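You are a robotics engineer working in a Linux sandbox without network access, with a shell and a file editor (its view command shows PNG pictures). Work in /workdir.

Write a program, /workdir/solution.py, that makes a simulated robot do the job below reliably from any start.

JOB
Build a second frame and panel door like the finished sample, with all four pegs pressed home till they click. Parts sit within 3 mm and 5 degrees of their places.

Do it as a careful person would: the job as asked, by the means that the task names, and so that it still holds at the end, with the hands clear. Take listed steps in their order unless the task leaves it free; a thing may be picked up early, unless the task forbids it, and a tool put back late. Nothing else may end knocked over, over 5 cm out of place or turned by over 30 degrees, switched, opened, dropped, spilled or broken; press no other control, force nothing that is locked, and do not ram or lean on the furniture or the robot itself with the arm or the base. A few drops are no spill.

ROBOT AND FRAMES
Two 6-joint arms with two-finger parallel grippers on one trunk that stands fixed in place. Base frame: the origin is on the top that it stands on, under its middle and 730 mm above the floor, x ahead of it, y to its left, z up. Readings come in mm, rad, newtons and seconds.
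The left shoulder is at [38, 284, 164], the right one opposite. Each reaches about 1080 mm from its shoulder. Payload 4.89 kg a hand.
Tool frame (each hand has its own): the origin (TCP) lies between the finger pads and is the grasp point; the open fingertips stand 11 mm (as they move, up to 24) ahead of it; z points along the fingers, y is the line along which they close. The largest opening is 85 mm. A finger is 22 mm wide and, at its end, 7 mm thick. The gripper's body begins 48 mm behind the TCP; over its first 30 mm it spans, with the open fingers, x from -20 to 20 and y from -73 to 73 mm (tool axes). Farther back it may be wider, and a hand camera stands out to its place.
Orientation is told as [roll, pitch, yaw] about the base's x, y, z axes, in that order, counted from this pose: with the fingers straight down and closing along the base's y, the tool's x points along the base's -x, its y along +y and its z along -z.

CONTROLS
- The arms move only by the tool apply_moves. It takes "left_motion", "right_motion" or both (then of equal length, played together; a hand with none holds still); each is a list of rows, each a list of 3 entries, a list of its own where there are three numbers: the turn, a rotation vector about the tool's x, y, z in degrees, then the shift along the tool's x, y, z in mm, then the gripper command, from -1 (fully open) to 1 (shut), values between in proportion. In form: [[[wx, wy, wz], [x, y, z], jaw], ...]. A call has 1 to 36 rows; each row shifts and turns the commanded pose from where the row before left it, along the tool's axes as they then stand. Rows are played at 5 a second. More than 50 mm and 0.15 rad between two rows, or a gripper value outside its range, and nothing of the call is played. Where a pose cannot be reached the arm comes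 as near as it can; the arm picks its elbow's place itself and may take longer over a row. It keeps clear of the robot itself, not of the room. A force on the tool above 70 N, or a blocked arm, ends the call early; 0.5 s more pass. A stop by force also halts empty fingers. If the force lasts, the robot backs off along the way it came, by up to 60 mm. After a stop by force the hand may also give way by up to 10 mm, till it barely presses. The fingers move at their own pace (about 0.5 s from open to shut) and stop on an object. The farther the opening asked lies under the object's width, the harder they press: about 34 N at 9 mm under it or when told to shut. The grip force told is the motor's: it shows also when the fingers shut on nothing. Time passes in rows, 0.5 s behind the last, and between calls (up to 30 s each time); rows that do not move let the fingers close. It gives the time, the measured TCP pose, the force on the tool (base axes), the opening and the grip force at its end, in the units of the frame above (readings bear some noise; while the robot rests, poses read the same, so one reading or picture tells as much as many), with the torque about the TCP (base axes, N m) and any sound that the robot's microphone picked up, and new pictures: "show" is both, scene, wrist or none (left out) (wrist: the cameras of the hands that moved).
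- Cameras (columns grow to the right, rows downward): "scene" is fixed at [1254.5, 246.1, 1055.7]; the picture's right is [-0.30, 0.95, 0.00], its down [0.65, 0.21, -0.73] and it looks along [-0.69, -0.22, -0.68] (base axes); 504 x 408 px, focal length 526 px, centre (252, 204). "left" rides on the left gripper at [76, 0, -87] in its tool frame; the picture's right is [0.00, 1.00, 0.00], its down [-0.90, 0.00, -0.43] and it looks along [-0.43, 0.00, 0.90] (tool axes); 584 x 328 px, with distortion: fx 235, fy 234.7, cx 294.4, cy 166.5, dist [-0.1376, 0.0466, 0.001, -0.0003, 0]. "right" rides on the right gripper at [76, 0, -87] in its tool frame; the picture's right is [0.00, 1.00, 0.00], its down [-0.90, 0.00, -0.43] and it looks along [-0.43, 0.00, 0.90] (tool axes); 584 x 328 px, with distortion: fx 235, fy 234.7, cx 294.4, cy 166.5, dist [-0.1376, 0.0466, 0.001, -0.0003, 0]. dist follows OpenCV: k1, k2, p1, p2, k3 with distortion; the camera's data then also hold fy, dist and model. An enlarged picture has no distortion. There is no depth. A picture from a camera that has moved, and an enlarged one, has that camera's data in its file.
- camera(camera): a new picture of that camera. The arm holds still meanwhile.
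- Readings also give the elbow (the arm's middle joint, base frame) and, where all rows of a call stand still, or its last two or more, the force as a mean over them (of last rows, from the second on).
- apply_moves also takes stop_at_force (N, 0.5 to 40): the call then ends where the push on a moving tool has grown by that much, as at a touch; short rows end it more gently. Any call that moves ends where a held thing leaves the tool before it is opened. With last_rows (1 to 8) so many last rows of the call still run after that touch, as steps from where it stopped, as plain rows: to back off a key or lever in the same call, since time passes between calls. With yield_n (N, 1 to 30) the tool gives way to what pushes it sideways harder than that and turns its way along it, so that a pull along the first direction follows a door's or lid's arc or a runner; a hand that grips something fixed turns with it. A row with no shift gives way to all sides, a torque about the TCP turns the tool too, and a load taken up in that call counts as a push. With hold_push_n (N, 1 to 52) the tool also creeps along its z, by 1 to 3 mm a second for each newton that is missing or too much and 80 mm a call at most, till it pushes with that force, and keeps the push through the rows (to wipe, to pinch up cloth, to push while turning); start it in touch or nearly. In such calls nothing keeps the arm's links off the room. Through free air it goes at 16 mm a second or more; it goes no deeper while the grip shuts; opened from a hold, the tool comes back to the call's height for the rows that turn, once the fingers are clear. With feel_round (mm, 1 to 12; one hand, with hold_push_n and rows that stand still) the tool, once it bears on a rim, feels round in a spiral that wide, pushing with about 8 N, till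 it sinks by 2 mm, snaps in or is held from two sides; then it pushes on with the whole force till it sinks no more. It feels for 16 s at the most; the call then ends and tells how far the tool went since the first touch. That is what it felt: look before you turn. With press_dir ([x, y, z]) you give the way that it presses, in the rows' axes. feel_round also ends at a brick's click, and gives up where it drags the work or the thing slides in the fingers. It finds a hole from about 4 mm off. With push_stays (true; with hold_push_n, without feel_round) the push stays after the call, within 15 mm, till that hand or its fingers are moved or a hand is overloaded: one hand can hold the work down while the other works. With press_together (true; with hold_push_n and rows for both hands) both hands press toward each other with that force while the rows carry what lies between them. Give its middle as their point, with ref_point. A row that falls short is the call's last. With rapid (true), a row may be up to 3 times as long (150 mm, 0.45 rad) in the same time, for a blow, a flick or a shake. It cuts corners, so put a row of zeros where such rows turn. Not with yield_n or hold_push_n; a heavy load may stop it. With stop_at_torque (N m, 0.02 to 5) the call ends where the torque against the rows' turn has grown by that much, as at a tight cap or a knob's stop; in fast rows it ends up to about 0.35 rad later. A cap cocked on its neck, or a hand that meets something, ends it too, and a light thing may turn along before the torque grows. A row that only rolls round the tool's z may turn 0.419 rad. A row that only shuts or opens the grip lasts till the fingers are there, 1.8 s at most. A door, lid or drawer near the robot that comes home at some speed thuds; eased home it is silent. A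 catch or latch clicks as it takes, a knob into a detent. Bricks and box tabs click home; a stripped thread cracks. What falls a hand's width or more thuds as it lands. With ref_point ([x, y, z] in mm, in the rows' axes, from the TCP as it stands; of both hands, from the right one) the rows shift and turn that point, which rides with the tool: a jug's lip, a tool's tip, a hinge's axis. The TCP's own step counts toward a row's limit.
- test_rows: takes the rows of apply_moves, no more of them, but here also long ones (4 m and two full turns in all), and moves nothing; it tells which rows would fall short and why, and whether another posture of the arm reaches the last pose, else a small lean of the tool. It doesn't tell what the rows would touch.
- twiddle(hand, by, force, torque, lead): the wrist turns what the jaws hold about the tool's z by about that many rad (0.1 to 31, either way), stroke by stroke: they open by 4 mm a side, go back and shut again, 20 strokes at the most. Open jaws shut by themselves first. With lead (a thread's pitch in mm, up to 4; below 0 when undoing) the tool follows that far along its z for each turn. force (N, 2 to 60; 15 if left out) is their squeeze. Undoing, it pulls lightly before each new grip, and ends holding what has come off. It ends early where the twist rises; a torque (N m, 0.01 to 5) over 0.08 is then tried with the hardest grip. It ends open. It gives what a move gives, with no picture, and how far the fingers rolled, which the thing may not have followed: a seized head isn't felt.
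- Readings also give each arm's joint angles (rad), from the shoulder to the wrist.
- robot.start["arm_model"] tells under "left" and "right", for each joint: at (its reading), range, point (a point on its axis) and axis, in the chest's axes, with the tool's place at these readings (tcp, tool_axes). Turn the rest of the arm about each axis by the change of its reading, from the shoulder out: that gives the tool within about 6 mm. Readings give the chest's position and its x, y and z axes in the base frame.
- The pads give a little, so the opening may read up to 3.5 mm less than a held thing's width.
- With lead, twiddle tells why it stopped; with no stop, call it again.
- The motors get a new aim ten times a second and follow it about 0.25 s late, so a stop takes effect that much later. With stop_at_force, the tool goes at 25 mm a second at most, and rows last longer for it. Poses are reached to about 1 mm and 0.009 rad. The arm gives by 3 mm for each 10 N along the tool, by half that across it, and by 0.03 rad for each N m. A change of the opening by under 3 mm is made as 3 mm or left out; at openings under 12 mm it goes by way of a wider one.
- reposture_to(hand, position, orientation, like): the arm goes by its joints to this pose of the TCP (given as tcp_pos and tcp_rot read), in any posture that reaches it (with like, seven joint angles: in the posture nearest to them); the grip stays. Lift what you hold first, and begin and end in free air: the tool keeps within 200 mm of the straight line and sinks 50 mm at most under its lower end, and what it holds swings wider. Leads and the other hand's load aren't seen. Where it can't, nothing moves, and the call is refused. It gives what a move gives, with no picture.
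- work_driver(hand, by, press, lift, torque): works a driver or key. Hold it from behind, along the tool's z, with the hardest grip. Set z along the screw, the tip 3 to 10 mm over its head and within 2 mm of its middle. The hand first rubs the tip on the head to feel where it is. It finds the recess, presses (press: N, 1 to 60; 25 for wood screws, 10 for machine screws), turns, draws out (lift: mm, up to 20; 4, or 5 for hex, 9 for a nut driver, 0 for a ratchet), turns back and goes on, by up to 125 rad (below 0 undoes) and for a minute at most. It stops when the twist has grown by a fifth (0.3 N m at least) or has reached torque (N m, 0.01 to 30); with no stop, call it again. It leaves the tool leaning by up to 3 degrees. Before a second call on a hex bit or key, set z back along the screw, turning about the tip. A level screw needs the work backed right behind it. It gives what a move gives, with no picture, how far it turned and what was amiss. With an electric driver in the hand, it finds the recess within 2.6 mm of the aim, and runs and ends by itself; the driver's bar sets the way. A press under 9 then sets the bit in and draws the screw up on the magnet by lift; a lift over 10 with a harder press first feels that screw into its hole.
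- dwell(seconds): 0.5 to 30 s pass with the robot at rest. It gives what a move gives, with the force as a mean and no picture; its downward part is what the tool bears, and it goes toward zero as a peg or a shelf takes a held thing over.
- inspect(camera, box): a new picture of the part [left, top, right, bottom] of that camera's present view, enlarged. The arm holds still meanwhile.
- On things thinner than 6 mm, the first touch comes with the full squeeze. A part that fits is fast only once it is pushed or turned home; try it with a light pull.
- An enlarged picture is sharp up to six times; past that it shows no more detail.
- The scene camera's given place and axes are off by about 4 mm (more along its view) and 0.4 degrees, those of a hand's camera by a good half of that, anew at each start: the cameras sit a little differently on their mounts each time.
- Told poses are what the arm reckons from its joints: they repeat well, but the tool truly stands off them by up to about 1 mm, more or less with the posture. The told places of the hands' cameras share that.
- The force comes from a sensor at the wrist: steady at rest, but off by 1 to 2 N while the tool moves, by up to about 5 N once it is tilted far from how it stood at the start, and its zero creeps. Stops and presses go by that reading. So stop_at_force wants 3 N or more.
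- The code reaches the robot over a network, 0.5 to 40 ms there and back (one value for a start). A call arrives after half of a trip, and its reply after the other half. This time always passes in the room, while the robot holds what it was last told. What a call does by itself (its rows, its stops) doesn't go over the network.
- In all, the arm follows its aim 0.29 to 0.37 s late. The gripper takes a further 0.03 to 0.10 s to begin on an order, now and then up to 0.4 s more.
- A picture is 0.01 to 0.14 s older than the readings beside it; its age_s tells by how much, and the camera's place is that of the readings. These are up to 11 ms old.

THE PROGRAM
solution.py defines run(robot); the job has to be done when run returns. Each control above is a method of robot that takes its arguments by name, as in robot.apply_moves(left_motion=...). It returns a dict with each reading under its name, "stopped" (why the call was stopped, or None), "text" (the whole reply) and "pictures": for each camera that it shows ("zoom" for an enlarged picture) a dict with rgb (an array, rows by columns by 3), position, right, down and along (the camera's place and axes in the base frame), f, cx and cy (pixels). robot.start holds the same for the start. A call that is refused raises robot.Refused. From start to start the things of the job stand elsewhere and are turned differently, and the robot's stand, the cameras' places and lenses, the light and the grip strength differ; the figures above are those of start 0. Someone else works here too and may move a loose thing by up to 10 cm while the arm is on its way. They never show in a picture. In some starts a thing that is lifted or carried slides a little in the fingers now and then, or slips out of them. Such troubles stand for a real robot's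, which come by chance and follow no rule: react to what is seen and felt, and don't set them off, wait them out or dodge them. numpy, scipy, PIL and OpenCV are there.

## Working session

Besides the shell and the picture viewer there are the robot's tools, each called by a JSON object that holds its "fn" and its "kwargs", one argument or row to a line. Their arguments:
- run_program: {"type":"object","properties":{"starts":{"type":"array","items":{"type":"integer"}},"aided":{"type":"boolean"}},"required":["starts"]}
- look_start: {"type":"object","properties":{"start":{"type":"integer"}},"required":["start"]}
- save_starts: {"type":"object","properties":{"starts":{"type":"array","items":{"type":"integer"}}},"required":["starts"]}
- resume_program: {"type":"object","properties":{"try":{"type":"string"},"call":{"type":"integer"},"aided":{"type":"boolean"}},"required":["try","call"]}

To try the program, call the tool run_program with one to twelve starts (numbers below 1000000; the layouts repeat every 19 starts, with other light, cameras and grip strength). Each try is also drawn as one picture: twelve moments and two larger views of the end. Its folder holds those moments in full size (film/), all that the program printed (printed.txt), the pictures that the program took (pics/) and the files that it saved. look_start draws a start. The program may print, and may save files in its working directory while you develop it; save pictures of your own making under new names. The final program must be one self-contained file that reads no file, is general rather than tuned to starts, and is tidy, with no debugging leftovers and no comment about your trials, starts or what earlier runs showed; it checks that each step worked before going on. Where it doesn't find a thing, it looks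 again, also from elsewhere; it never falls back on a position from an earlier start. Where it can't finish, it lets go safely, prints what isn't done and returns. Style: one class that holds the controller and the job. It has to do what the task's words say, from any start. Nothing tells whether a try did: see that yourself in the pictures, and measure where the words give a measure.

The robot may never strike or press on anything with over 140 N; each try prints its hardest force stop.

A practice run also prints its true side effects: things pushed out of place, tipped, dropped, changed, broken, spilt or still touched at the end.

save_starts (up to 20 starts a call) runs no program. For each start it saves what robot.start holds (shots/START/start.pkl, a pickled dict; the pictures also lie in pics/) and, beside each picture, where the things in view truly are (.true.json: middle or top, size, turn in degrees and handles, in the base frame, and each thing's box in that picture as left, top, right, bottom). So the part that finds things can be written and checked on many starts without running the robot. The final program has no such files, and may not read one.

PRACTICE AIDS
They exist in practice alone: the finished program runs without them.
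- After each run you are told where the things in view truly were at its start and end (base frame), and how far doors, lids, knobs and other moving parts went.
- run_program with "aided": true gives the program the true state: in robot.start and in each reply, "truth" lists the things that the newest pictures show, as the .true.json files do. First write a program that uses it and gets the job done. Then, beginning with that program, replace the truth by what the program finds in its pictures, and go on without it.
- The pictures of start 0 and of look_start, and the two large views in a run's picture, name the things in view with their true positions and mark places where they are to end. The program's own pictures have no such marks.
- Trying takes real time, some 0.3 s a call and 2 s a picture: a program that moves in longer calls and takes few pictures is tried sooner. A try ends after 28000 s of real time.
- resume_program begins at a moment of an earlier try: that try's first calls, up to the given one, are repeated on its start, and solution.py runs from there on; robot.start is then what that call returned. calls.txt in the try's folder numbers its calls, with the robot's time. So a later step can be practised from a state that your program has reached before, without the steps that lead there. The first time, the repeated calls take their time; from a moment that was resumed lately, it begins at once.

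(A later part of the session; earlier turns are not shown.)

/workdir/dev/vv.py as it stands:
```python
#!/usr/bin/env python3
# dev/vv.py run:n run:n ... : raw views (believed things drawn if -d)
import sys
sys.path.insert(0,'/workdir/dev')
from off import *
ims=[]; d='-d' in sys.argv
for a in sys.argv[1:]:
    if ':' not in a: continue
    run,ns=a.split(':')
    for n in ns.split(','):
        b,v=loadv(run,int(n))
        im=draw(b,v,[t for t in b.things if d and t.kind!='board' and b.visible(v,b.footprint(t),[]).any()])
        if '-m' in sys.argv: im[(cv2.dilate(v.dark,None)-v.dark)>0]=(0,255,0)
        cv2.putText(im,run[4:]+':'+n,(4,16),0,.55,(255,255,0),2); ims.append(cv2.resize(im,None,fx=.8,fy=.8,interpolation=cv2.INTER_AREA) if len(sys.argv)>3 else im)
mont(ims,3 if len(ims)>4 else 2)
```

```bash
cd /workdir; cat src/50_handle.py
```

```text
    # ------------------------------------------------------------------ handling things

    def grasp(self, rot, corner, width, spreads, cost):
        """A way to hold a thing, in its frame: the fingertips' lowest edge or corner lies at this point."""
        lean = rot[2, 0]
        pos = corner - self.fingertip(width) * rot[:, 2] + 11 * np.sign(lean) * (abs(lean) > 0.1) * rot[:, 0]
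        return SimpleNamespace(pos=pos, rot=rot, width=width, spreads=spreads, cost=cost)

    def cross_grasps(self, along, width, depth, cost=0.0):
        """Ways to grip a part across this width, at this point along it and this far over its middle plane."""
        ways = []
        for yaw, pitch in itertools.product((0, 180), (0, -12, 12, -25, 25)):
            corner = np.array([along + np.sign(pitch) * (11 if yaw else -11), 0, depth])
            ways.append(self.grasp(self.tool(yaw, pitch), corner, width, (22, 14, 8),
                                   cost + abs(pitch) / (4 if depth > 0 else 8)))
        return ways

    def part_grasps(self, part):
        """Ways to take a wooden part: best deep and near its middle, else by its top edges or by a tenon."""
        (length, width, _), *tenons = KINDS[part.kind]["boxes"]
        depths = [(GRIP_DEPTH[part.kind], 0)] + [(SHALLOW_GRIP, 4)] * (part.kind != "panel")
        ways = [way for along in np.array([0, -1, 1, -2, 2]) * length / 8 for depth, cost in depths
                for way in self.cross_grasps(along, width, depth, cost + abs(along) / 15)]
        for along in (-86, 86) if "rail" in part.kind else ():
            ways += self.cross_grasps(along, tenons[0][1], -4.0, 11.0)
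        return ways

    def grasps(self, thing):
        return self.peg_grasps(thing) if thing.kind == "peg" else self.part_grasps(thing)

    def graspable(self, thing):
        """The best plan to pick a thing up where it lies, or None."""
        return next(self.plans(thing, [thing], self.grasps(thing)), None)

    def peg_grasps(self, peg):
        """Ways to pick a peg up from above."""
        if abs(self.slope(peg)) > 58:
            top = peg.pos - 7.5 * np.sign(self.slope(peg)) * peg.rot[:, 0]
            ways = [self.grasp(self.tool(yaw), top, 10, (14, 8), 0) for yaw in range(0, 360, 30)]
        else:
            ways = []
            for yaw, pitch in itertools.product(self.heading(peg) + np.array([0, 180]), PEG_PITCHES):
                cost = max(pitch / 10, -pitch / 7)
                ways += [*self.side_grasps(peg, yaw, pitch, cost), *self.end_grasps(peg, yaw + 90, pitch, cost + 3)]
        for way in ways:
            way.pos, way.rot = (way.pos - peg.pos) @ peg.rot, peg.rot.T @ way.rot
        return ways

    def side_grasps(self, peg, yaw, pitch, cost):
        """Ways to grip a lying peg across, in the base frame."""
        stations = (-9, -6, 3, 9) if pitch else (-7, -12, -2, -19, 8, 15, 19)
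        for skew, along, depth in itertools.product((0, -14, 14), stations, (3.4, 2.2, 6.0)):
            yield self.grasp(self.tool(yaw + skew, pitch), peg.pos + along * peg.rot[:, 0] - depth * UP, 10,
                             (14, 9) if skew else (14, 8, 5),
                             cost + abs(skew) / 4 + abs(along + 8) / 5 + abs(depth - 3.4))

    def end_grasps(self, peg, yaw, pitch, cost):
        """Ways to grip a peg from end to end, as where it lies close along something, in the base frame."""
        ends = peg.pos + np.outer((-16.5, 16.5), peg.rot[:, 0])
        asides = (0, -1.5, 1.5, -3, 3) if pitch else (0, -2, 2, -4, 4, -6, 6, -7.5, 7.5, -9, 9, -10, 10)
        for skew, aside, depth in itertools.product((0, -5, 5, -10, 10, -15, 15, -22, 22), asides, (3.4, 2.3)):
            way = self.grasp(self.tool(yaw + skew, pitch), peg.pos + aside * self.turned(yaw + skew)[:, 0] - depth * UP,
                             33, (12, 7), cost + abs(skew) / 6)
            x, _, z = ((ends - way.pos) @ way.rot).T
            overlap = min(11 - np.abs(x).max(), 1.5 * (self.fingertip(33) - z.max()))
            if overlap > 0.8:
                way.cost += 5 / overlap - 1
                yield way

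    @staticmethod
    def holding(part, grasp):
        return part.pos + part.rot @ grasp.pos, part.rot @ grasp.rot

    def missed(self, part, grasp):
        """How often this grasp has failed on a part that lay here."""
        return sum(self.alike(self.holding(part, grasp), miss, 5) for miss in self.misses)

    def obstacles(self, part):
        """Boxes round all that a hand must keep off while it handles this part."""
        boxes = self.boxes(self.others(part)) + self.tall_things()
        for sample in self.loose("sample"):
            boxes += [(sample.pos + sample.rot @ [x, y, 0], sample.rot, np.array([5, 5, 26]))
                      for x in (-113.5, 113.5) for y in (-83, 83)]
        return boxes

    def clearance(self, pos, rot, opening, obstacles):
        """The room round the pads (less the floor just under them) and round the rest of the hand."""
        pads, bulk = (pos + points @ rot.T for points in self.hand_points(opening))
        near = [box for box in obstacles if self.distance(pos, [box]) < 330]
        touch = min(self.distance(pads, near).min(), pads[:, 2].min())
        return touch if touch < 0.6 else self.distance(pads + 5 * UP, near).min(), self.distance(bulk, near).min()

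    def spread(self, pose, grasp, obstacles):
        """The best opening to come to or leave this grasp with, and what its want of room costs; or None."""
        choices = []
        for n, extra in enumerate((0,) + grasp.spreads):
            pads, bulk = self.clearance(*pose, min(grasp.width + extra, 85), obstacles)
            if pads > 0.8 and bulk > 3:
                choices.append((1.5 * max(0, 4 - pads) + max(0, 10 - bulk) / 3 + 0.8 * n, grasp.width + extra))
            elif n == 0:
                return None
            if n and choices and choices[-1][0] <= 0.8 * n:
                break
        return min(choices[1:], default=None)

    def plans(self, part, targets, grasps, hands=HANDS):
        """The ways to bring a part to one of these poses with one of these grasps, the best first."""
        obstacles = self.obstacles(part)
        options = []
        for hand, grasp in itertools.product(hands, grasps):
            pos, rot = self.holding(part, grasp)
            spare, roll = min(self.reach(hand, pos, rot), self.reach(hand, self.above(pos), rot))
            change = abs(roll - self.reach(hand, *self.aim[hand])[1]) / 200 + 3 * (hand != self.hand)
            change += 5 * self.missed(part, grasp)
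            for target in targets if spare > 0 else ():
                pos, rot = self.holding(target, grasp)
                end_spare, end_roll = min(self.reach(hand, pos, rot), self.reach(hand, self.above(pos), rot))
                if end_spare > 0:
                    cost = grasp.cost + change + abs(end_roll - roll) / 150 + 20 / (min(spare, end_spare) + 6)
                    options.append(SimpleNamespace(hand=hand, grasp=grasp, target=target, cost=cost))
        ready, spreads = [], {}
        for option in sorted(options, key=lambda option: option.cost) + [None]:
            while ready and (option is None or ready[0].cost <= option.cost):
                yield ready.pop(0)
            if option:
                ends = []
                for place in (part, option.target):
                    key = id(option.grasp), id(place)
                    if key not in spreads and None not in ends:
                        spreads[key] = self.spread(self.holding(place, option.grasp), option.grasp, obstacles)
                    ends.append(spreads.get(key))
                if None not in ends:
                    option.cost += ends[0][0] + ends[1][0] - 1.6
                    option.wide, option.release = ends[0][1], ends[1][1]
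                    ready = sorted(ready + [option], key=lambda option: option.cost)

    @staticmethod
    def above(pos):
        return np.array([pos[0], pos[1], max(CLEAR_HEIGHT, pos[2] + 45)])

    def cargo(self, part, grasp):
        """A held part's points in the tool's frame."""
        pos, rot = self.holding(part, grasp)
        return (self.footprint(part)[::3] - pos) @ rot

    def approach(self, part, targets, grasps):
        """Brings a hand over a part, by the best plan that the robot can follow. Gives that plan."""
        barred = []
        for plan in self.plans(part, targets, grasps):
            pick, place = self.holding(part, plan.grasp), self.holding(plan.target, plan.grasp)
            if any(hand == plan.hand and self.alike(pick, first, 25) and self.alike(place, second, 25)
                   for hand, first, second in barred):
                continue
            over = self.above(pick[0]), pick[1]
            onward = self.route(plan.hand, over, (self.above(place[0]), place[1]), self.cargo(part, plan.grasp))
            if onward and self.travel(plan.hand, *over, then=[[pick], [over], onward, [place]]):
                return plan
            barred.append((plan.hand, pick, place))
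            if len(barred) == 40:
                break
        self.misses += [pick for _, pick, _ in barred]
        raise RuntimeError(f"there is no way to take a {part.kind}")

    def take(self, part, targets, grasps):
        """Closes the jaws on a part, for a move to one of its targets. Both are functions, asked after each look.

        Gives the plan, or None if a wooden part has turned out to lie elsewhere, so that all is to be thought over.
        """
        expected = self.copy(part)
        for _ in range(5):
            if part.kind != "peg" and np.abs(self.extent([part]) - self.extent([expected])).max() > 12:
                return None
            plan = self.approach(part, targets(), grasps())
            before = self.copy(part)
            self.misses.append(self.holding(part, plan.grasp))
            if not self.confirm(part):
                self.relocate(part)
                continue
            if np.abs(self.extent([part]) - self.extent([before])).max() > 3:
                self.misses.pop()
                plan = self.approach(part, targets(), grasps())
                self.misses.append(self.holding(part, plan.grasp))
            pos, rot = self.holding(part, plan.grasp)
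            self.jaw[self.hand] = min(plan.wide, 85.0)
            nearby = [thing for thing in self.others(self.board) if self.distance(pos, self.boxes([thing])) < 70]
            lowest = (pos + self.hand_points(plan.wide)[0] @ rot.T)[:, 2].min()
            lift = self.extent(nearby)[:, 2].max() + 7 - lowest
            self.move(pos + lift * UP, rot)
            before = self.copy(part)
            if not self.confirm(part) or np.abs(self.extent([part]) - self.extent([before])).max() > 4:
                self.relocate(part)
                continue
            pos, rot = self.holding(part, plan.grasp)
            self.trim(pos + lift * UP, rot)
            touched = not self.feel(pos, 5.0, step=3.0)
            short = self.pose(self.hand)[0] - pos
            if short[2] > 2.5 or np.linalg.norm(short) > 4:
                self.aim[self.hand] = self.pose(self.hand)
                self.rise()
                self.relocate(part)
                continue
            if touched:
                self.move(pos + (short[2] + 1.0) * UP)
            plan.idle = self.reply[f"{self.hand}_wrist_force"][2]
            self.close_on(plan.grasp.width)
            if self.grips(plan):
                plan.part, plan.points = part, self.cargo(part, plan.grasp)
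                self.load = plan
                self.misses.pop()
                return plan
            self.set_jaw(plan.wide)
            self.rise()
            self.relocate(part)
        raise RuntimeError(f"a {part.kind} could not be gripped")

    def come_shut(self, pos, yaws, then=()):
        """Brings a hand to this place with its fingers shut and pointing down, turned to one of these yaws."""
        options = [(self.angle_between(self.tool(yaw), self.aim[hand][1]) + 500 * (hand != self.hand), hand, yaw)
                   for hand in HANDS for yaw in yaws]
        for _, hand, yaw in sorted(options):
            rot = self.tool(yaw)
            poses = [(stop, rot) for stop in (self.above(pos), pos, *then)]
            legs = [[pose] for pose in poses[1:]]
            if min(self.reach(hand, *pose)[0] for pose in poses) > 0 and self.travel(hand, *poses[0], then=legs):
                self.jaw[hand] = 0.0
                return self.move(pos)
        raise RuntimeError("no hand gets there to push")

    def release(self, opening):
        """Opens the jaws this far and lifts the hand."""
        self.load = None
        self.set_jaw(opening)
        self.rise()

    def bring_over(self, plan, target):
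        """Lifts the load and carries it over a target."""
        pos, rot = self.holding(target, plan.grasp)
        if not self.travel(self.hand, self.above(pos), rot):
            raise RuntimeError(f"there is no way to carry a {plan.part.kind}")
        if not self.grips(plan):
            raise RuntimeError(f"a {plan.part.kind} slipped out of the fingers")

    def grips(self, plan):
        return abs(self.opening() + 1 - plan.grasp.width) < 4

    def check_load(self, plan):
        """Measures how the load sits in the jaws and corrects the grasp. Gives by how much it has slid."""
        part, grasp = plan.part, plan.grasp
        pos, rot = self.pose(self.hand)
        expected = self.new_part(part.kind, pos - rot @ grasp.rot.T @ grasp.pos, rot @ grasp.rot.T)
        view = self.snap(self.extent([expected]))
        held = self.fit([self.copy(expected)], [view], (), (3, 2, 1.5, 1, 0.8, 0.8), free=True)
        if held.support < 0.55:
            return math.inf
        if part.kind == "peg":
            # One picture tells little of so small a thing's depth and tilt, so only its tip is followed.
            eye, tip = ((point - expected.pos) @ expected.rot for point in (view.eye, held.pos + 16 * held.rot[:, 0]))
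            shift = eye + (tip - eye) * eye[2] / (eye[2] - tip[2]) - [16, 0, 0]
            held = self.new_part("peg", expected.pos + expected.rot @ shift, expected.rot)
        grasp.pos, grasp.rot = (pos - held.pos) @ held.rot, held.rot.T @ rot
        return np.abs(self.extent([held]) - self.extent([expected])).max()

    def set_down(self, plan, target, leeway):
        """Lowers the load onto a target and lets it go, unless it bears on something more than leeway above it."""
        pos, rot = self.holding(target, plan.grasp)
        self.move(pos + 30 * UP, rot)
        self.feel(pos + 0.3 * UP, 5.0, step=3.0)
        if self.pose(self.hand)[0][2] > pos[2] + leeway:
            raise RuntimeError(f"something lies where a {plan.part.kind} is to go")
        self.release(plan.release)
        plan.part.pos, plan.part.rot = target.pos.copy(), target.rot.copy()

    def topple(self, part):
        """Tips over a part that stands on its edge, toward the side with more room."""
        across = self.unit(part.rot[:, 2] * [1, 1, 0])
        around = self.boxes(self.others(part, self.board, self.fence))
        way = max((across, -across), key=lambda way: self.distance(self.footprint(part) + 45 * way, around).mean())
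        top = part.pos + (KINDS[part.kind]["boxes"][0][1] / 2 - 7 + self.fingertip(0)) * UP
        start, end = top - 31 * way, top + 15 * way
        self.come_shut(start + 20 * UP, self.heading(part) + np.array([0, 180]), [start, end])
        if self.feel(start, 5.0):
            self.feel(end, 8.0)
        self.rise()
        self.relocate(part)

    def loosen(self, part):
        """Draws a part that is joined to others, or too near them to be gripped, away by the fingertips on its top."""
        def room(shift):
            gaps = self.distance(self.footprint(part) + shift, self.boxes(self.others(part, self.board, self.fence)))
            outward = max(abs(part.pos + shift - self.board.pos)[0] - 80, 0)
            return min(gaps.min(), 20) + np.minimum(gaps, 25).mean() - outward / 15

        for _ in range(5):
            if part.kind in WOODEN and abs(part.rot[2, 2]) < 0.6:
                self.topple(part)
                continue
            joined = part.kind in WOODEN and self.joined(part)
            if not joined and self.graspable(part):
                return
            length, turn = (40, 90) if joined else (20, 15)
            shift = max((length * self.turned(self.heading(part) + yaw)[:, 0] for yaw in range(0, 360, turn)), key=room)
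            top = part.pos + (KINDS[part.kind]["boxes"][0][2] / 2 + self.fingertip(0)) * UP
            self.come_shut(top + 15 * UP, self.heading(part) + np.arange(0, 360, 90), [top, top + shift])
            self.feel(top - 4 * UP, 4.0)
            self.press(8.0, shift)
            self.ease_off()
            part.pos = part.pos + shift / 2
            self.relocate(part)
        raise RuntimeError(f"a {part.kind} does not come free")

    def carry(self, part, targets):
        """Picks a part up and lays it down at one of these poses, unless it turns out to have been moved."""
        if part.kind != "peg":
            self.loosen(part)
        plan = self.take(part, lambda: targets, lambda: self.grasps(part))
        if plan:
            self.bring_over(plan, plan.target)
            if part.kind != "peg":
                self.check_load(plan)
            self.set_down(plan, plan.target, 9.0)
            if not self.confirm(part):
                self.relocate(part)

    def free_places(self, part, keep_off, wish):
        """Places on the board where a part can lie clear of everything, the nearest to this point first."""
        cell, board = 5.0, self.board
        xs, ys = np.arange(-175, 176, cell), np.arange(-530, 531, cell)
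        points = board.pos + np.stack(np.broadcast_arrays(xs[:, None], ys[None], 13.0), -1) @ board.rot.T
        free = (self.distance(points, self.boxes(self.others(part, board)) + keep_off) > 8).astype(np.uint8)
        length, width, _ = np.max(KINDS[part.kind]["boxes"], axis=0)
        places = []
        for yaw in (180,) if part.kind == "peg" else (0, 90):
            room = np.add((length, width), {"peg": (24, 40), "panel": (6, 6)}.get(part.kind, (6, 24)))
            kernel = np.ones([int(side / cell) + 1 for side in (room[::-1] if yaw == 90 else room)], np.uint8)
            fits = cv2.erode(free, kernel, borderType=cv2.BORDER_CONSTANT, borderValue=0)
            spare = np.minimum(cv2.distanceTransform(fits, cv2.DIST_L2, 3) * cell, 25)
            costs = np.linalg.norm(points - wish, axis=-1) - 6 * spare
            places += [(costs[i, j], points[i, j], yaw) for i, j in np.argwhere(fits)]
        chosen = []
        for _, point, yaw in sorted(places, key=lambda place: place[0]):
            if all(np.linalg.norm(point - other) > 60 for other, _ in chosen):
                chosen.append((point, yaw))
                yield self.part_at(part.kind, point, self.heading(board) + yaw)

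    def laid_like(self, peg, place):
        """A peg's pose for laying it down at this place, as it slopes now, just over the board."""
        slope = min(max(self.slope(peg), -45), 45)
        height = BOARD_TOP + 0.5 + self.peg_height(slope)
        return self.new_part("peg", [place.pos[0], place.pos[1], height], self.turned(self.heading(place), slope))

    def put_aside(self, part, keep_off, wish=None):
        """Moves a loose thing to a free place on the board, outside these boxes."""
        if part.kind == "peg":
            self.examine_peg(part)
        if part.kind != "peg" or part.pos[2] > PART_MID + 4:
            self.loosen(part)
        for place in itertools.islice(self.free_places(part, keep_off, part.pos if wish is None else wish), 8):
            turned = self.beside(place, part.kind, 0, 0, 180)
            targets = [self.laid_like(part, place)] if part.kind == "peg" else [place, turned]
            if next(self.plans(part, targets, self.grasps(part)), None):
                return self.carry(part, targets)
        raise RuntimeError(f"a {part.kind} cannot be moved aside")
```

```bash
cd /workdir; cat src/40_scene.py; ls runs/049_start81 | head -80
```

```text
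    # ------------------------------------------------------------------ keeping track of things

    def others(self, *parts):
        return [thing for thing in self.things if all(thing is not part for part in parts)]

    def loose(self, *kinds):
        return [thing for thing in self.things if thing.kind in kinds and not thing.fitted]

    def joined(self, part):
        """Whether a wooden part is stuck into another, or another into it."""
        return any(self.distance(self.footprint(first), self.boxes([second])).min() < -3.5
                   for other in self.others(part) if other.kind in WOODEN
                   for first, second in ((part, other), (other, part)))

    def unfit(self, part):
        """Takes a part off the list of those in place, and with the first stile all the others."""
        gone = list(self.door.values()) if self.door.get("first stile") is part else [part]
        self.door = {slot: thing for slot, thing in self.door.items() if self.without([thing], gone)}
        for thing in gone:
            thing.fitted = False

    def sweep(self, hand):
        """Four views from above that cover this hand's half of the table."""
        views, rot = [], self.tool(0, 25.5)
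        for x, y in ((520, 110), (520, 390), (420, 380), (360, 110)):
            eye = np.array([x, SIDE[hand] * y, 430.0])
            if self.travel(hand, eye - rot @ self.lens[hand].place, rot):
                views.append(self.snap(eye * [1, 1, 0] + np.array([[-300, -250, 0], [80, 250, 0]]), 0.0))
        return views

    def find_wooden(self, views, known):
        """The door's parts that these views show and that are not known yet."""
        found = []
        for kinds, count in ((["stile"], 2), (["wide rail", "narrow rail"], 3), (["panel"], 2)):
            wanted = count - sum(thing.kind in kinds for thing in known)
            if wanted:
                found += self.find(views, kinds, wanted, *TABLE, known + found)
        return found

    def calibrate(self, views):
        """Measures how the working hand's camera sits, from views all round the parts that it has seen."""
        hand = self.hand
        handy = np.array([430.0, SIDE[hand] * 200.0, 0.0])
        seen = self.find(views, ["sample"], 1, *TABLE, []) if hand == "right" else []
        seen += self.find_wooden(views, seen)
        good = [self.part_at(part.kind, part.pos, self.heading(part)) for part in seen if part.kind in WOODEN]
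        seen = [part for part in seen if part.kind not in WOODEN] + good
        if good:
            self.fit(good, views, self.without(seen, good), (7, 5, 4, 3, 2, 1.5), hand=hand)
        good = [part for part in good if part.support > 0.65]
        if not good:
            self.mount[hand] = np.zeros(6)
            raise RuntimeError("no part shows clearly")
        middle = min(good, key=lambda part: np.linalg.norm(part.pos - handy)).pos
        middle = handy + np.clip(middle - handy, [-30, -120, 0], [60, 120, 0])
        region = middle + np.array(list(itertools.product((-130, 130), (-130, 130), [PART_MID])))
        around = []
        for yaw, pitch, height in CALIBRATION_POSES:
            if self.travel(hand, middle + height * UP, self.tool(yaw - 20 * SIDE[hand], pitch)):
                around.append(self.snap(region, 0.0))
        good = [part for part in good if np.linalg.norm(part.pos - middle) < 260] or good
        self.fit(good, around, self.without(seen, good), (7, 6, 5, 4, 3, 2, 1.5, 1.2), hand=hand)
        good = [part for part in good if part.support > 0.6]
        if len(around) < 4 or not good:
            self.mount[hand] = np.zeros(6)
            raise RuntimeError("the camera could not be calibrated")
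        self.fit(good, around, self.without(seen, good), (1.2, 1, 0.8), hand=hand)

    @staticmethod
    def without(things, these):
        return [thing for thing in things if all(thing is not one for one in these)]

    def survey(self):
        """Looks over the whole table and finds whatever is not where it was last seen."""
        views = []
        for hand in sorted(HANDS, key=lambda hand: hand != self.hand):
            own = self.sweep(hand)
            if not self.mount[hand].any():
                self.calibrate(own)
                for view in own:
                    self.remount(view)
            views += own
        for part in self.loose(*WOODEN):
            self.refit(part, views)
        known = self.others(*self.loose("peg"))
        for kind in ("sample", "block"):
            if not any(thing.kind == kind for thing in known):
                known += self.find(views, [kind], 1, *TABLE, [])
        known += self.find_wooden(views, [thing for thing in known if thing.kind != "board"])
        if not self.board:
            boards = self.candidates(views, "board", TABLE[0], (330, 800), 1)
            if not boards:
                raise RuntimeError("the board is not to be seen")
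            board = self.fit(boards, views, (), (8, 5, 3, 2))
            self.fence = self.find_fence(views, board, known)
            across = (self.fence.pos - board.pos) @ board.rot[:, 1]
            self.board = self.beside(board, "board", 0, across - FENCE_OFFSET, 0)
            self.fence = self.beside(self.board, "fence", 0, FENCE_OFFSET, 0)
            known += [self.board, self.fence]
        self.things = known
        self.complete_parts()
        self.add_pegs(views)

    def views_round(self, place):
        """Two views of the patch round a place."""
        patch = np.array([*place[:2], PART_MID]) + np.array(list(itertools.product((-170, 170), (-200, 200), [0])))
        return [self.look(patch, np.array([x, y, 350]), border=0.0) for x, y in ((-15, -55), (55, 55))]

    def find_near(self, kind, place, views, known, guesses=()):
        """The part of this kind that the views round a place show, however it lies; or None."""
        masked = [self.unexplained(view, [thing for thing in known if thing.kind != "peg"]) for view in views]

        def proven(parts):
            parts = [self.fit([part], masked, known, (1.2,), free=not self.is_flat(part)) for part in parts]
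            return [part for part in parts if part.support > 0.58 and not self.overlaps(part, known)]

        found = proven(self.find(views, [kind], 1, place[:2], (260, 260), known)
                       + [self.best_fit(guess, views, known, (5, 3, 2, 1.2)) for guess in guesses])
        if not any(part.support > 0.8 and self.is_flat(part) for part in found):
            found += proven(self.find_fallen(views, kind, place[:2], (260, 260), known))
        return max(found, key=lambda part: part.support, default=None)

    def lacking(self):
        return [kind for kind, count in PARTS_LIST.items() if sum(thing.kind == kind for thing in self.things) < count]

    def search_parts(self, place):
        """Looks round a place for the wooden parts that are not known."""
        views = self.views_round(place) if self.lacking() else []
        for kind in self.lacking():
            self.things += filter(None, [self.find_near(kind, place, views, self.things)])

    def complete_parts(self):
        """Takes a closer look at the parts that have shown poorly, and searches for those that have not shown."""
        doubtful = [part for part in self.loose(*WOODEN) if part.support < 0.7]
        if self.fall is not None:
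            self.search_parts(self.fall)
        for part in reversed(doubtful):
            self.attempt(functools.partial(self.relocate, part))
        for y, x in itertools.product((0, 200, -200, 400, -400), (-60, 80)):
            self.search_parts(self.board.pos + [x, y, 0])
        if self.lacking():
            raise RuntimeError(f"a {self.lacking()[0]} is not to be seen")

    def add_pegs(self, views):
        """Notes the pegs that these views show, as far as some are missing."""
        wanted = 4 - sum(thing.kind == "peg" for thing in self.things)
        self.things += self.stored_pegs(views, self.things)[:wanted]
        spots = sorted((spot for view in views for spot in self.dark_spots(view, self.things)), key=lambda s: -s.merit)
        tried = []
        for spot in spots:
            x, y, _ = (spot.pos - self.board.pos) @ self.board.rot
            near = [peg.pos for peg in self.things if peg.kind == "peg"]
            if len(near) == 4 or len(tried) == 10 or spot.merit < 0.12:
                break
            fresh = all(np.linalg.norm((spot.pos - pos)[:2]) > 12 for pos in near + tried)
            if fresh and -340 < x < 200 and abs(y) < 550:
                tried.append(spot.pos)
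                showing = [view for view in views if self.visible(view, spot.pos[None], [])[0]]
                peg = showing and self.settle_peg(spot, showing, self.things)
                if peg and all(np.linalg.norm(peg.pos - pos) > 8 for pos in near):
                    self.things.append(peg)

    def search_pegs(self):
        """Looks along the board from over its back edge and its middle, till a loose peg is known."""
        for x, y in itertools.product((-150, 0, 130, -260), (-220, -60, 100, -380, 300, 460)):
            patch = self.board.pos + np.array([[x - 90, y - 100, 6], [x + 90, y + 100, 6]]) @ self.board.rot.T
            views = []
            for offset in ([-30, 40, 250], [10, -40, 250]):
                try:
                    views.append(self.look(patch, np.array(offset)))
                except RuntimeError:
                    continue
            self.add_pegs(views)
            if self.loose("peg"):
                return
        raise RuntimeError("no peg is to be seen")

    def refit(self, part, views, reaches=(4, 2.5, 1.5, 1, 1)):
        """Corrects a thing's pose from these views, if it is about where it was. Tells whether it is."""
        match = self.best_fit(part, views, self.others(part), reaches)
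        if part.kind == "peg":
            match.support *= self.peg_cover(match, views, self.others(part))
        part.support = match.support
        if match.support > 0.55:
            part.pos, part.rot = match.pos, match.rot
        return match.support > 0.55

    def refit_round(self, part, views):
        """Corrects the poses of the things next to a part, but for the door's."""
        for thing in self.others(part, *self.door.values()):
            if thing.kind != "peg" and self.distance(self.footprint(part), self.boxes([thing])).min() < 45:
                self.refit(thing, views, (2.5, 1.5, 1))

    def peg_views(self, peg, reach, height):
        """Two views of the patch round a peg, from the sides where it is least hidden."""
        patch = peg.pos + np.array([[-reach, -reach, 0], [reach, reach, 0]])
        sides = [height * (0.3 * self.turned(self.heading(peg) + turn)[:, 0] + UP) for turn in range(0, 360, 45)]
        body = peg.pos + np.outer(np.linspace(-14, 14, 5), peg.rot[:, 0])
        blocked = [self.hidden(body, peg.pos + side, self.boxes(self.others(peg))).sum() for side in sides]
        first, second = min(itertools.combinations(range(8), 2), key=lambda pair: blocked[pair[0]] + blocked[pair[1]]
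                            - abs((sides[pair[0]] - sides[pair[1]]) @ peg.rot[:, 1]) / 50)
        return [self.look(patch, sides[first], HANDS, 16.0), self.look(patch, sides[second], [self.hand], 16.0)]

    def match_peg(self, peg, views):
        """The peg in these views that is likeliest to be this one; or None."""
        others = self.others(peg)
        for stored in self.stored_pegs(views, others):
            if np.linalg.norm(stored.pos - peg.pos) < 15:
                return stored
        spots = [spot for view in views for spot in self.dark_spots(view, others)]
        spots.sort(key=lambda spot: np.linalg.norm(spot.pos - peg.pos) / 60 - spot.merit)
        best, best_merit = None, 0.0
        for spot in [SimpleNamespace(pos=peg.pos, eye=views[0].eye, yaw=self.heading(peg))] + spots[:3]:
            found = self.settle_peg(spot, views, others)
            if found and all(np.linalg.norm(found.pos - thing.pos) > 7 for thing in others):
                merit = found.support - (0.45 if np.linalg.norm(found.pos - peg.pos) < 20 else 0.62)
                if merit > best_merit:
                    best, best_merit = found, merit
            if best_merit > 0.35:
                break
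        return best

    def examine_peg(self, peg):
        """Measures a peg and its neighbours, also if they have rolled or been moved."""
        for reach, height in ((16, 175), (120, 260)):
            views = self.peg_views(peg, reach, height)
            self.refit_round(peg, views)
            found = self.match_peg(peg, views)
            if found:
                peg.pos, peg.rot, peg.support = found.pos, found.rot, found.support
                shown = [other for other in self.without(self.loose("peg"), [peg])
                         if all(self.visible(view, self.extent([other]), []).all() for view in views)]
                self.things = self.others(*(other for other in shown if not self.refit(other, views)))
                return self.add_pegs(views)
        self.things = self.others(peg)
        raise RuntimeError("a peg is not where it was seen")

    def relocate(self, part):
        """Finds a part again that is no longer quite where it was."""
        if part.hole:
            return self.inspect_door()
        if part.kind == "peg":
            return self.examine_peg(part)
        found = self.find_near(part.kind, part.pos, self.views_round(part.pos), self.others(part), [part])
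        if not found:
            self.unfit(part)
            self.things = self.others(part)
            raise RuntimeError(f"a {part.kind} is not where it was seen")
        parallel = found.rot[:, 0] @ part.rot[:, 0]
        if part.kind != "stile" and parallel < 0:
            found.rot = found.rot @ self.turned(180)
        part.sided = found.sided or part.sided and abs(parallel) > 0.95 and np.linalg.norm(found.pos - part.pos) < 20
        part.pos, part.rot, part.support = found.pos, found.rot, found.support

    def confirm(self, part):
        """Measures a part from where the hand is. Tells whether it is still about where it was."""
        if part.hole:
            part.pos[:2] = self.measure_hole(part.hole)[:2]
            return True
        views = [self.snap(self.extent([part]), 16.0)]
        self.refit_round(part, views)
        if part.kind == "peg" and self.unit(views[0].eye - part.pos)[2] < 0.78:
            return self.peg_cover(part, views, self.others(part)) > 0.6     # too slanting a view to measure by
        if self.refit(part, views) and part.support > 0.7:
            return True
        if part.kind != "peg":
            others = self.others(part)
            match = self.settle(self.fit([self.copy(part)], views, others, (12, 9, 6)), views, others)
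            if match.support > max(part.support, 0.6):
                if part.kind != "stile" and match.rot[:, 0] @ part.rot[:, 0] < 0:
                    match.rot = match.rot @ self.turned(180)
                part.pos, part.rot, part.support = match.pos, match.rot, match.support
        return part.support > 0.55

    def find_groove(self, rail):
        """Looks at both sides of a wide rail, and turns its frame so that the groove faces +y."""
        contrasts = []
        for side in (1, -1):
            view = self.look(self.corners(self.boxes([rail])[0]), side * 125 * rail.rot[:, 1] + 185 * UP)
            if not self.refit(rail, [view]):
                return self.relocate(rail)
            contrasts.append(self.groove_contrast(rail, view, side, self.others(rail)))
        if None not in contrasts and max(contrasts) > 1.8 * min(contrasts):
            rail.rot = rail.rot @ self.turned(0 if contrasts[0] > contrasts[1] else 180)
            rail.sided = True
calls.txt
film
film.png
log.txt
pics
printed.txt
solution.py
state0067.pkl
state0112.pkl
state0156.pkl
state0203.pkl
state0260.pkl
state0339.pkl
state0438.pkl
state0483.pkl
v001.pkl
v002.pkl
v003.pkl
v004.pkl
v005.pkl
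v006.pkl
v007.pkl
v008.pkl
v009.pkl
v010.pkl
v011.pkl
v012.pkl
v013.pkl
v014.pkl
v015.pkl
v016.pkl
v017.pkl
v018.pkl
v019.pkl
v020.pkl
v021.pkl
v022.pkl
v023.pkl
v024.pkl
v025.pkl
v026.pkl
v027.pkl
v028.pkl
v029.pkl
v030.pkl
v031.pkl
v032.pkl
v033.pkl
v034.pkl
v035.pkl
v036.pkl
v037.pkl
v038.pkl
v039.pkl
v040.pkl
v041.pkl
v042.pkl
v043.pkl
v044.pkl
v045.pkl
v046.pkl
v047.pkl
v048.pkl
v049.pkl
v050.pkl
v051.pkl
v052.pkl
v053.pkl
v054.pkl
v055.pkl
v056.pkl
v057.pkl
v058.pkl
v059.pkl
v060.pkl
v061.pkl
v062.pkl
v063.pkl
v064.pkl
v065.pkl
```

```bash
cd /workdir; python3 dev/vv.py 049_start81:67,68,69,70,71,72 && echo ok; sed -n 255,282p runs/049_start81/calls.txt | cut -c1-200
```

```text
ok
255 301.0 s test_rows
256 302.5 s apply_moves
257 302.5 s inspect
258 305.8 s test_rows
259 307.2 s apply_moves
260 307.2 s inspect
261 307.6 s test_rows
262 309.4 s apply_moves
263 309.4 s inspect
264 310.6 s apply_moves
265 310.6 s inspect
266 311.7 s apply_moves
267 312.7 s apply_moves
268 313.8 s apply_moves
269 316.4 s apply_moves
270 317.4 s apply_moves
271 318.4 s apply_moves
272 319.5 s apply_moves
273 320.9 s apply_moves
274 320.9 s test_rows
275 322.8 s apply_moves
276 322.8 s inspect
277 322.8 s test_rows
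278 324.3 s apply_moves
279 324.3 s inspect
280 327.3 s test_rows
281 330.5 s apply_moves
282 330.6 s inspect
```

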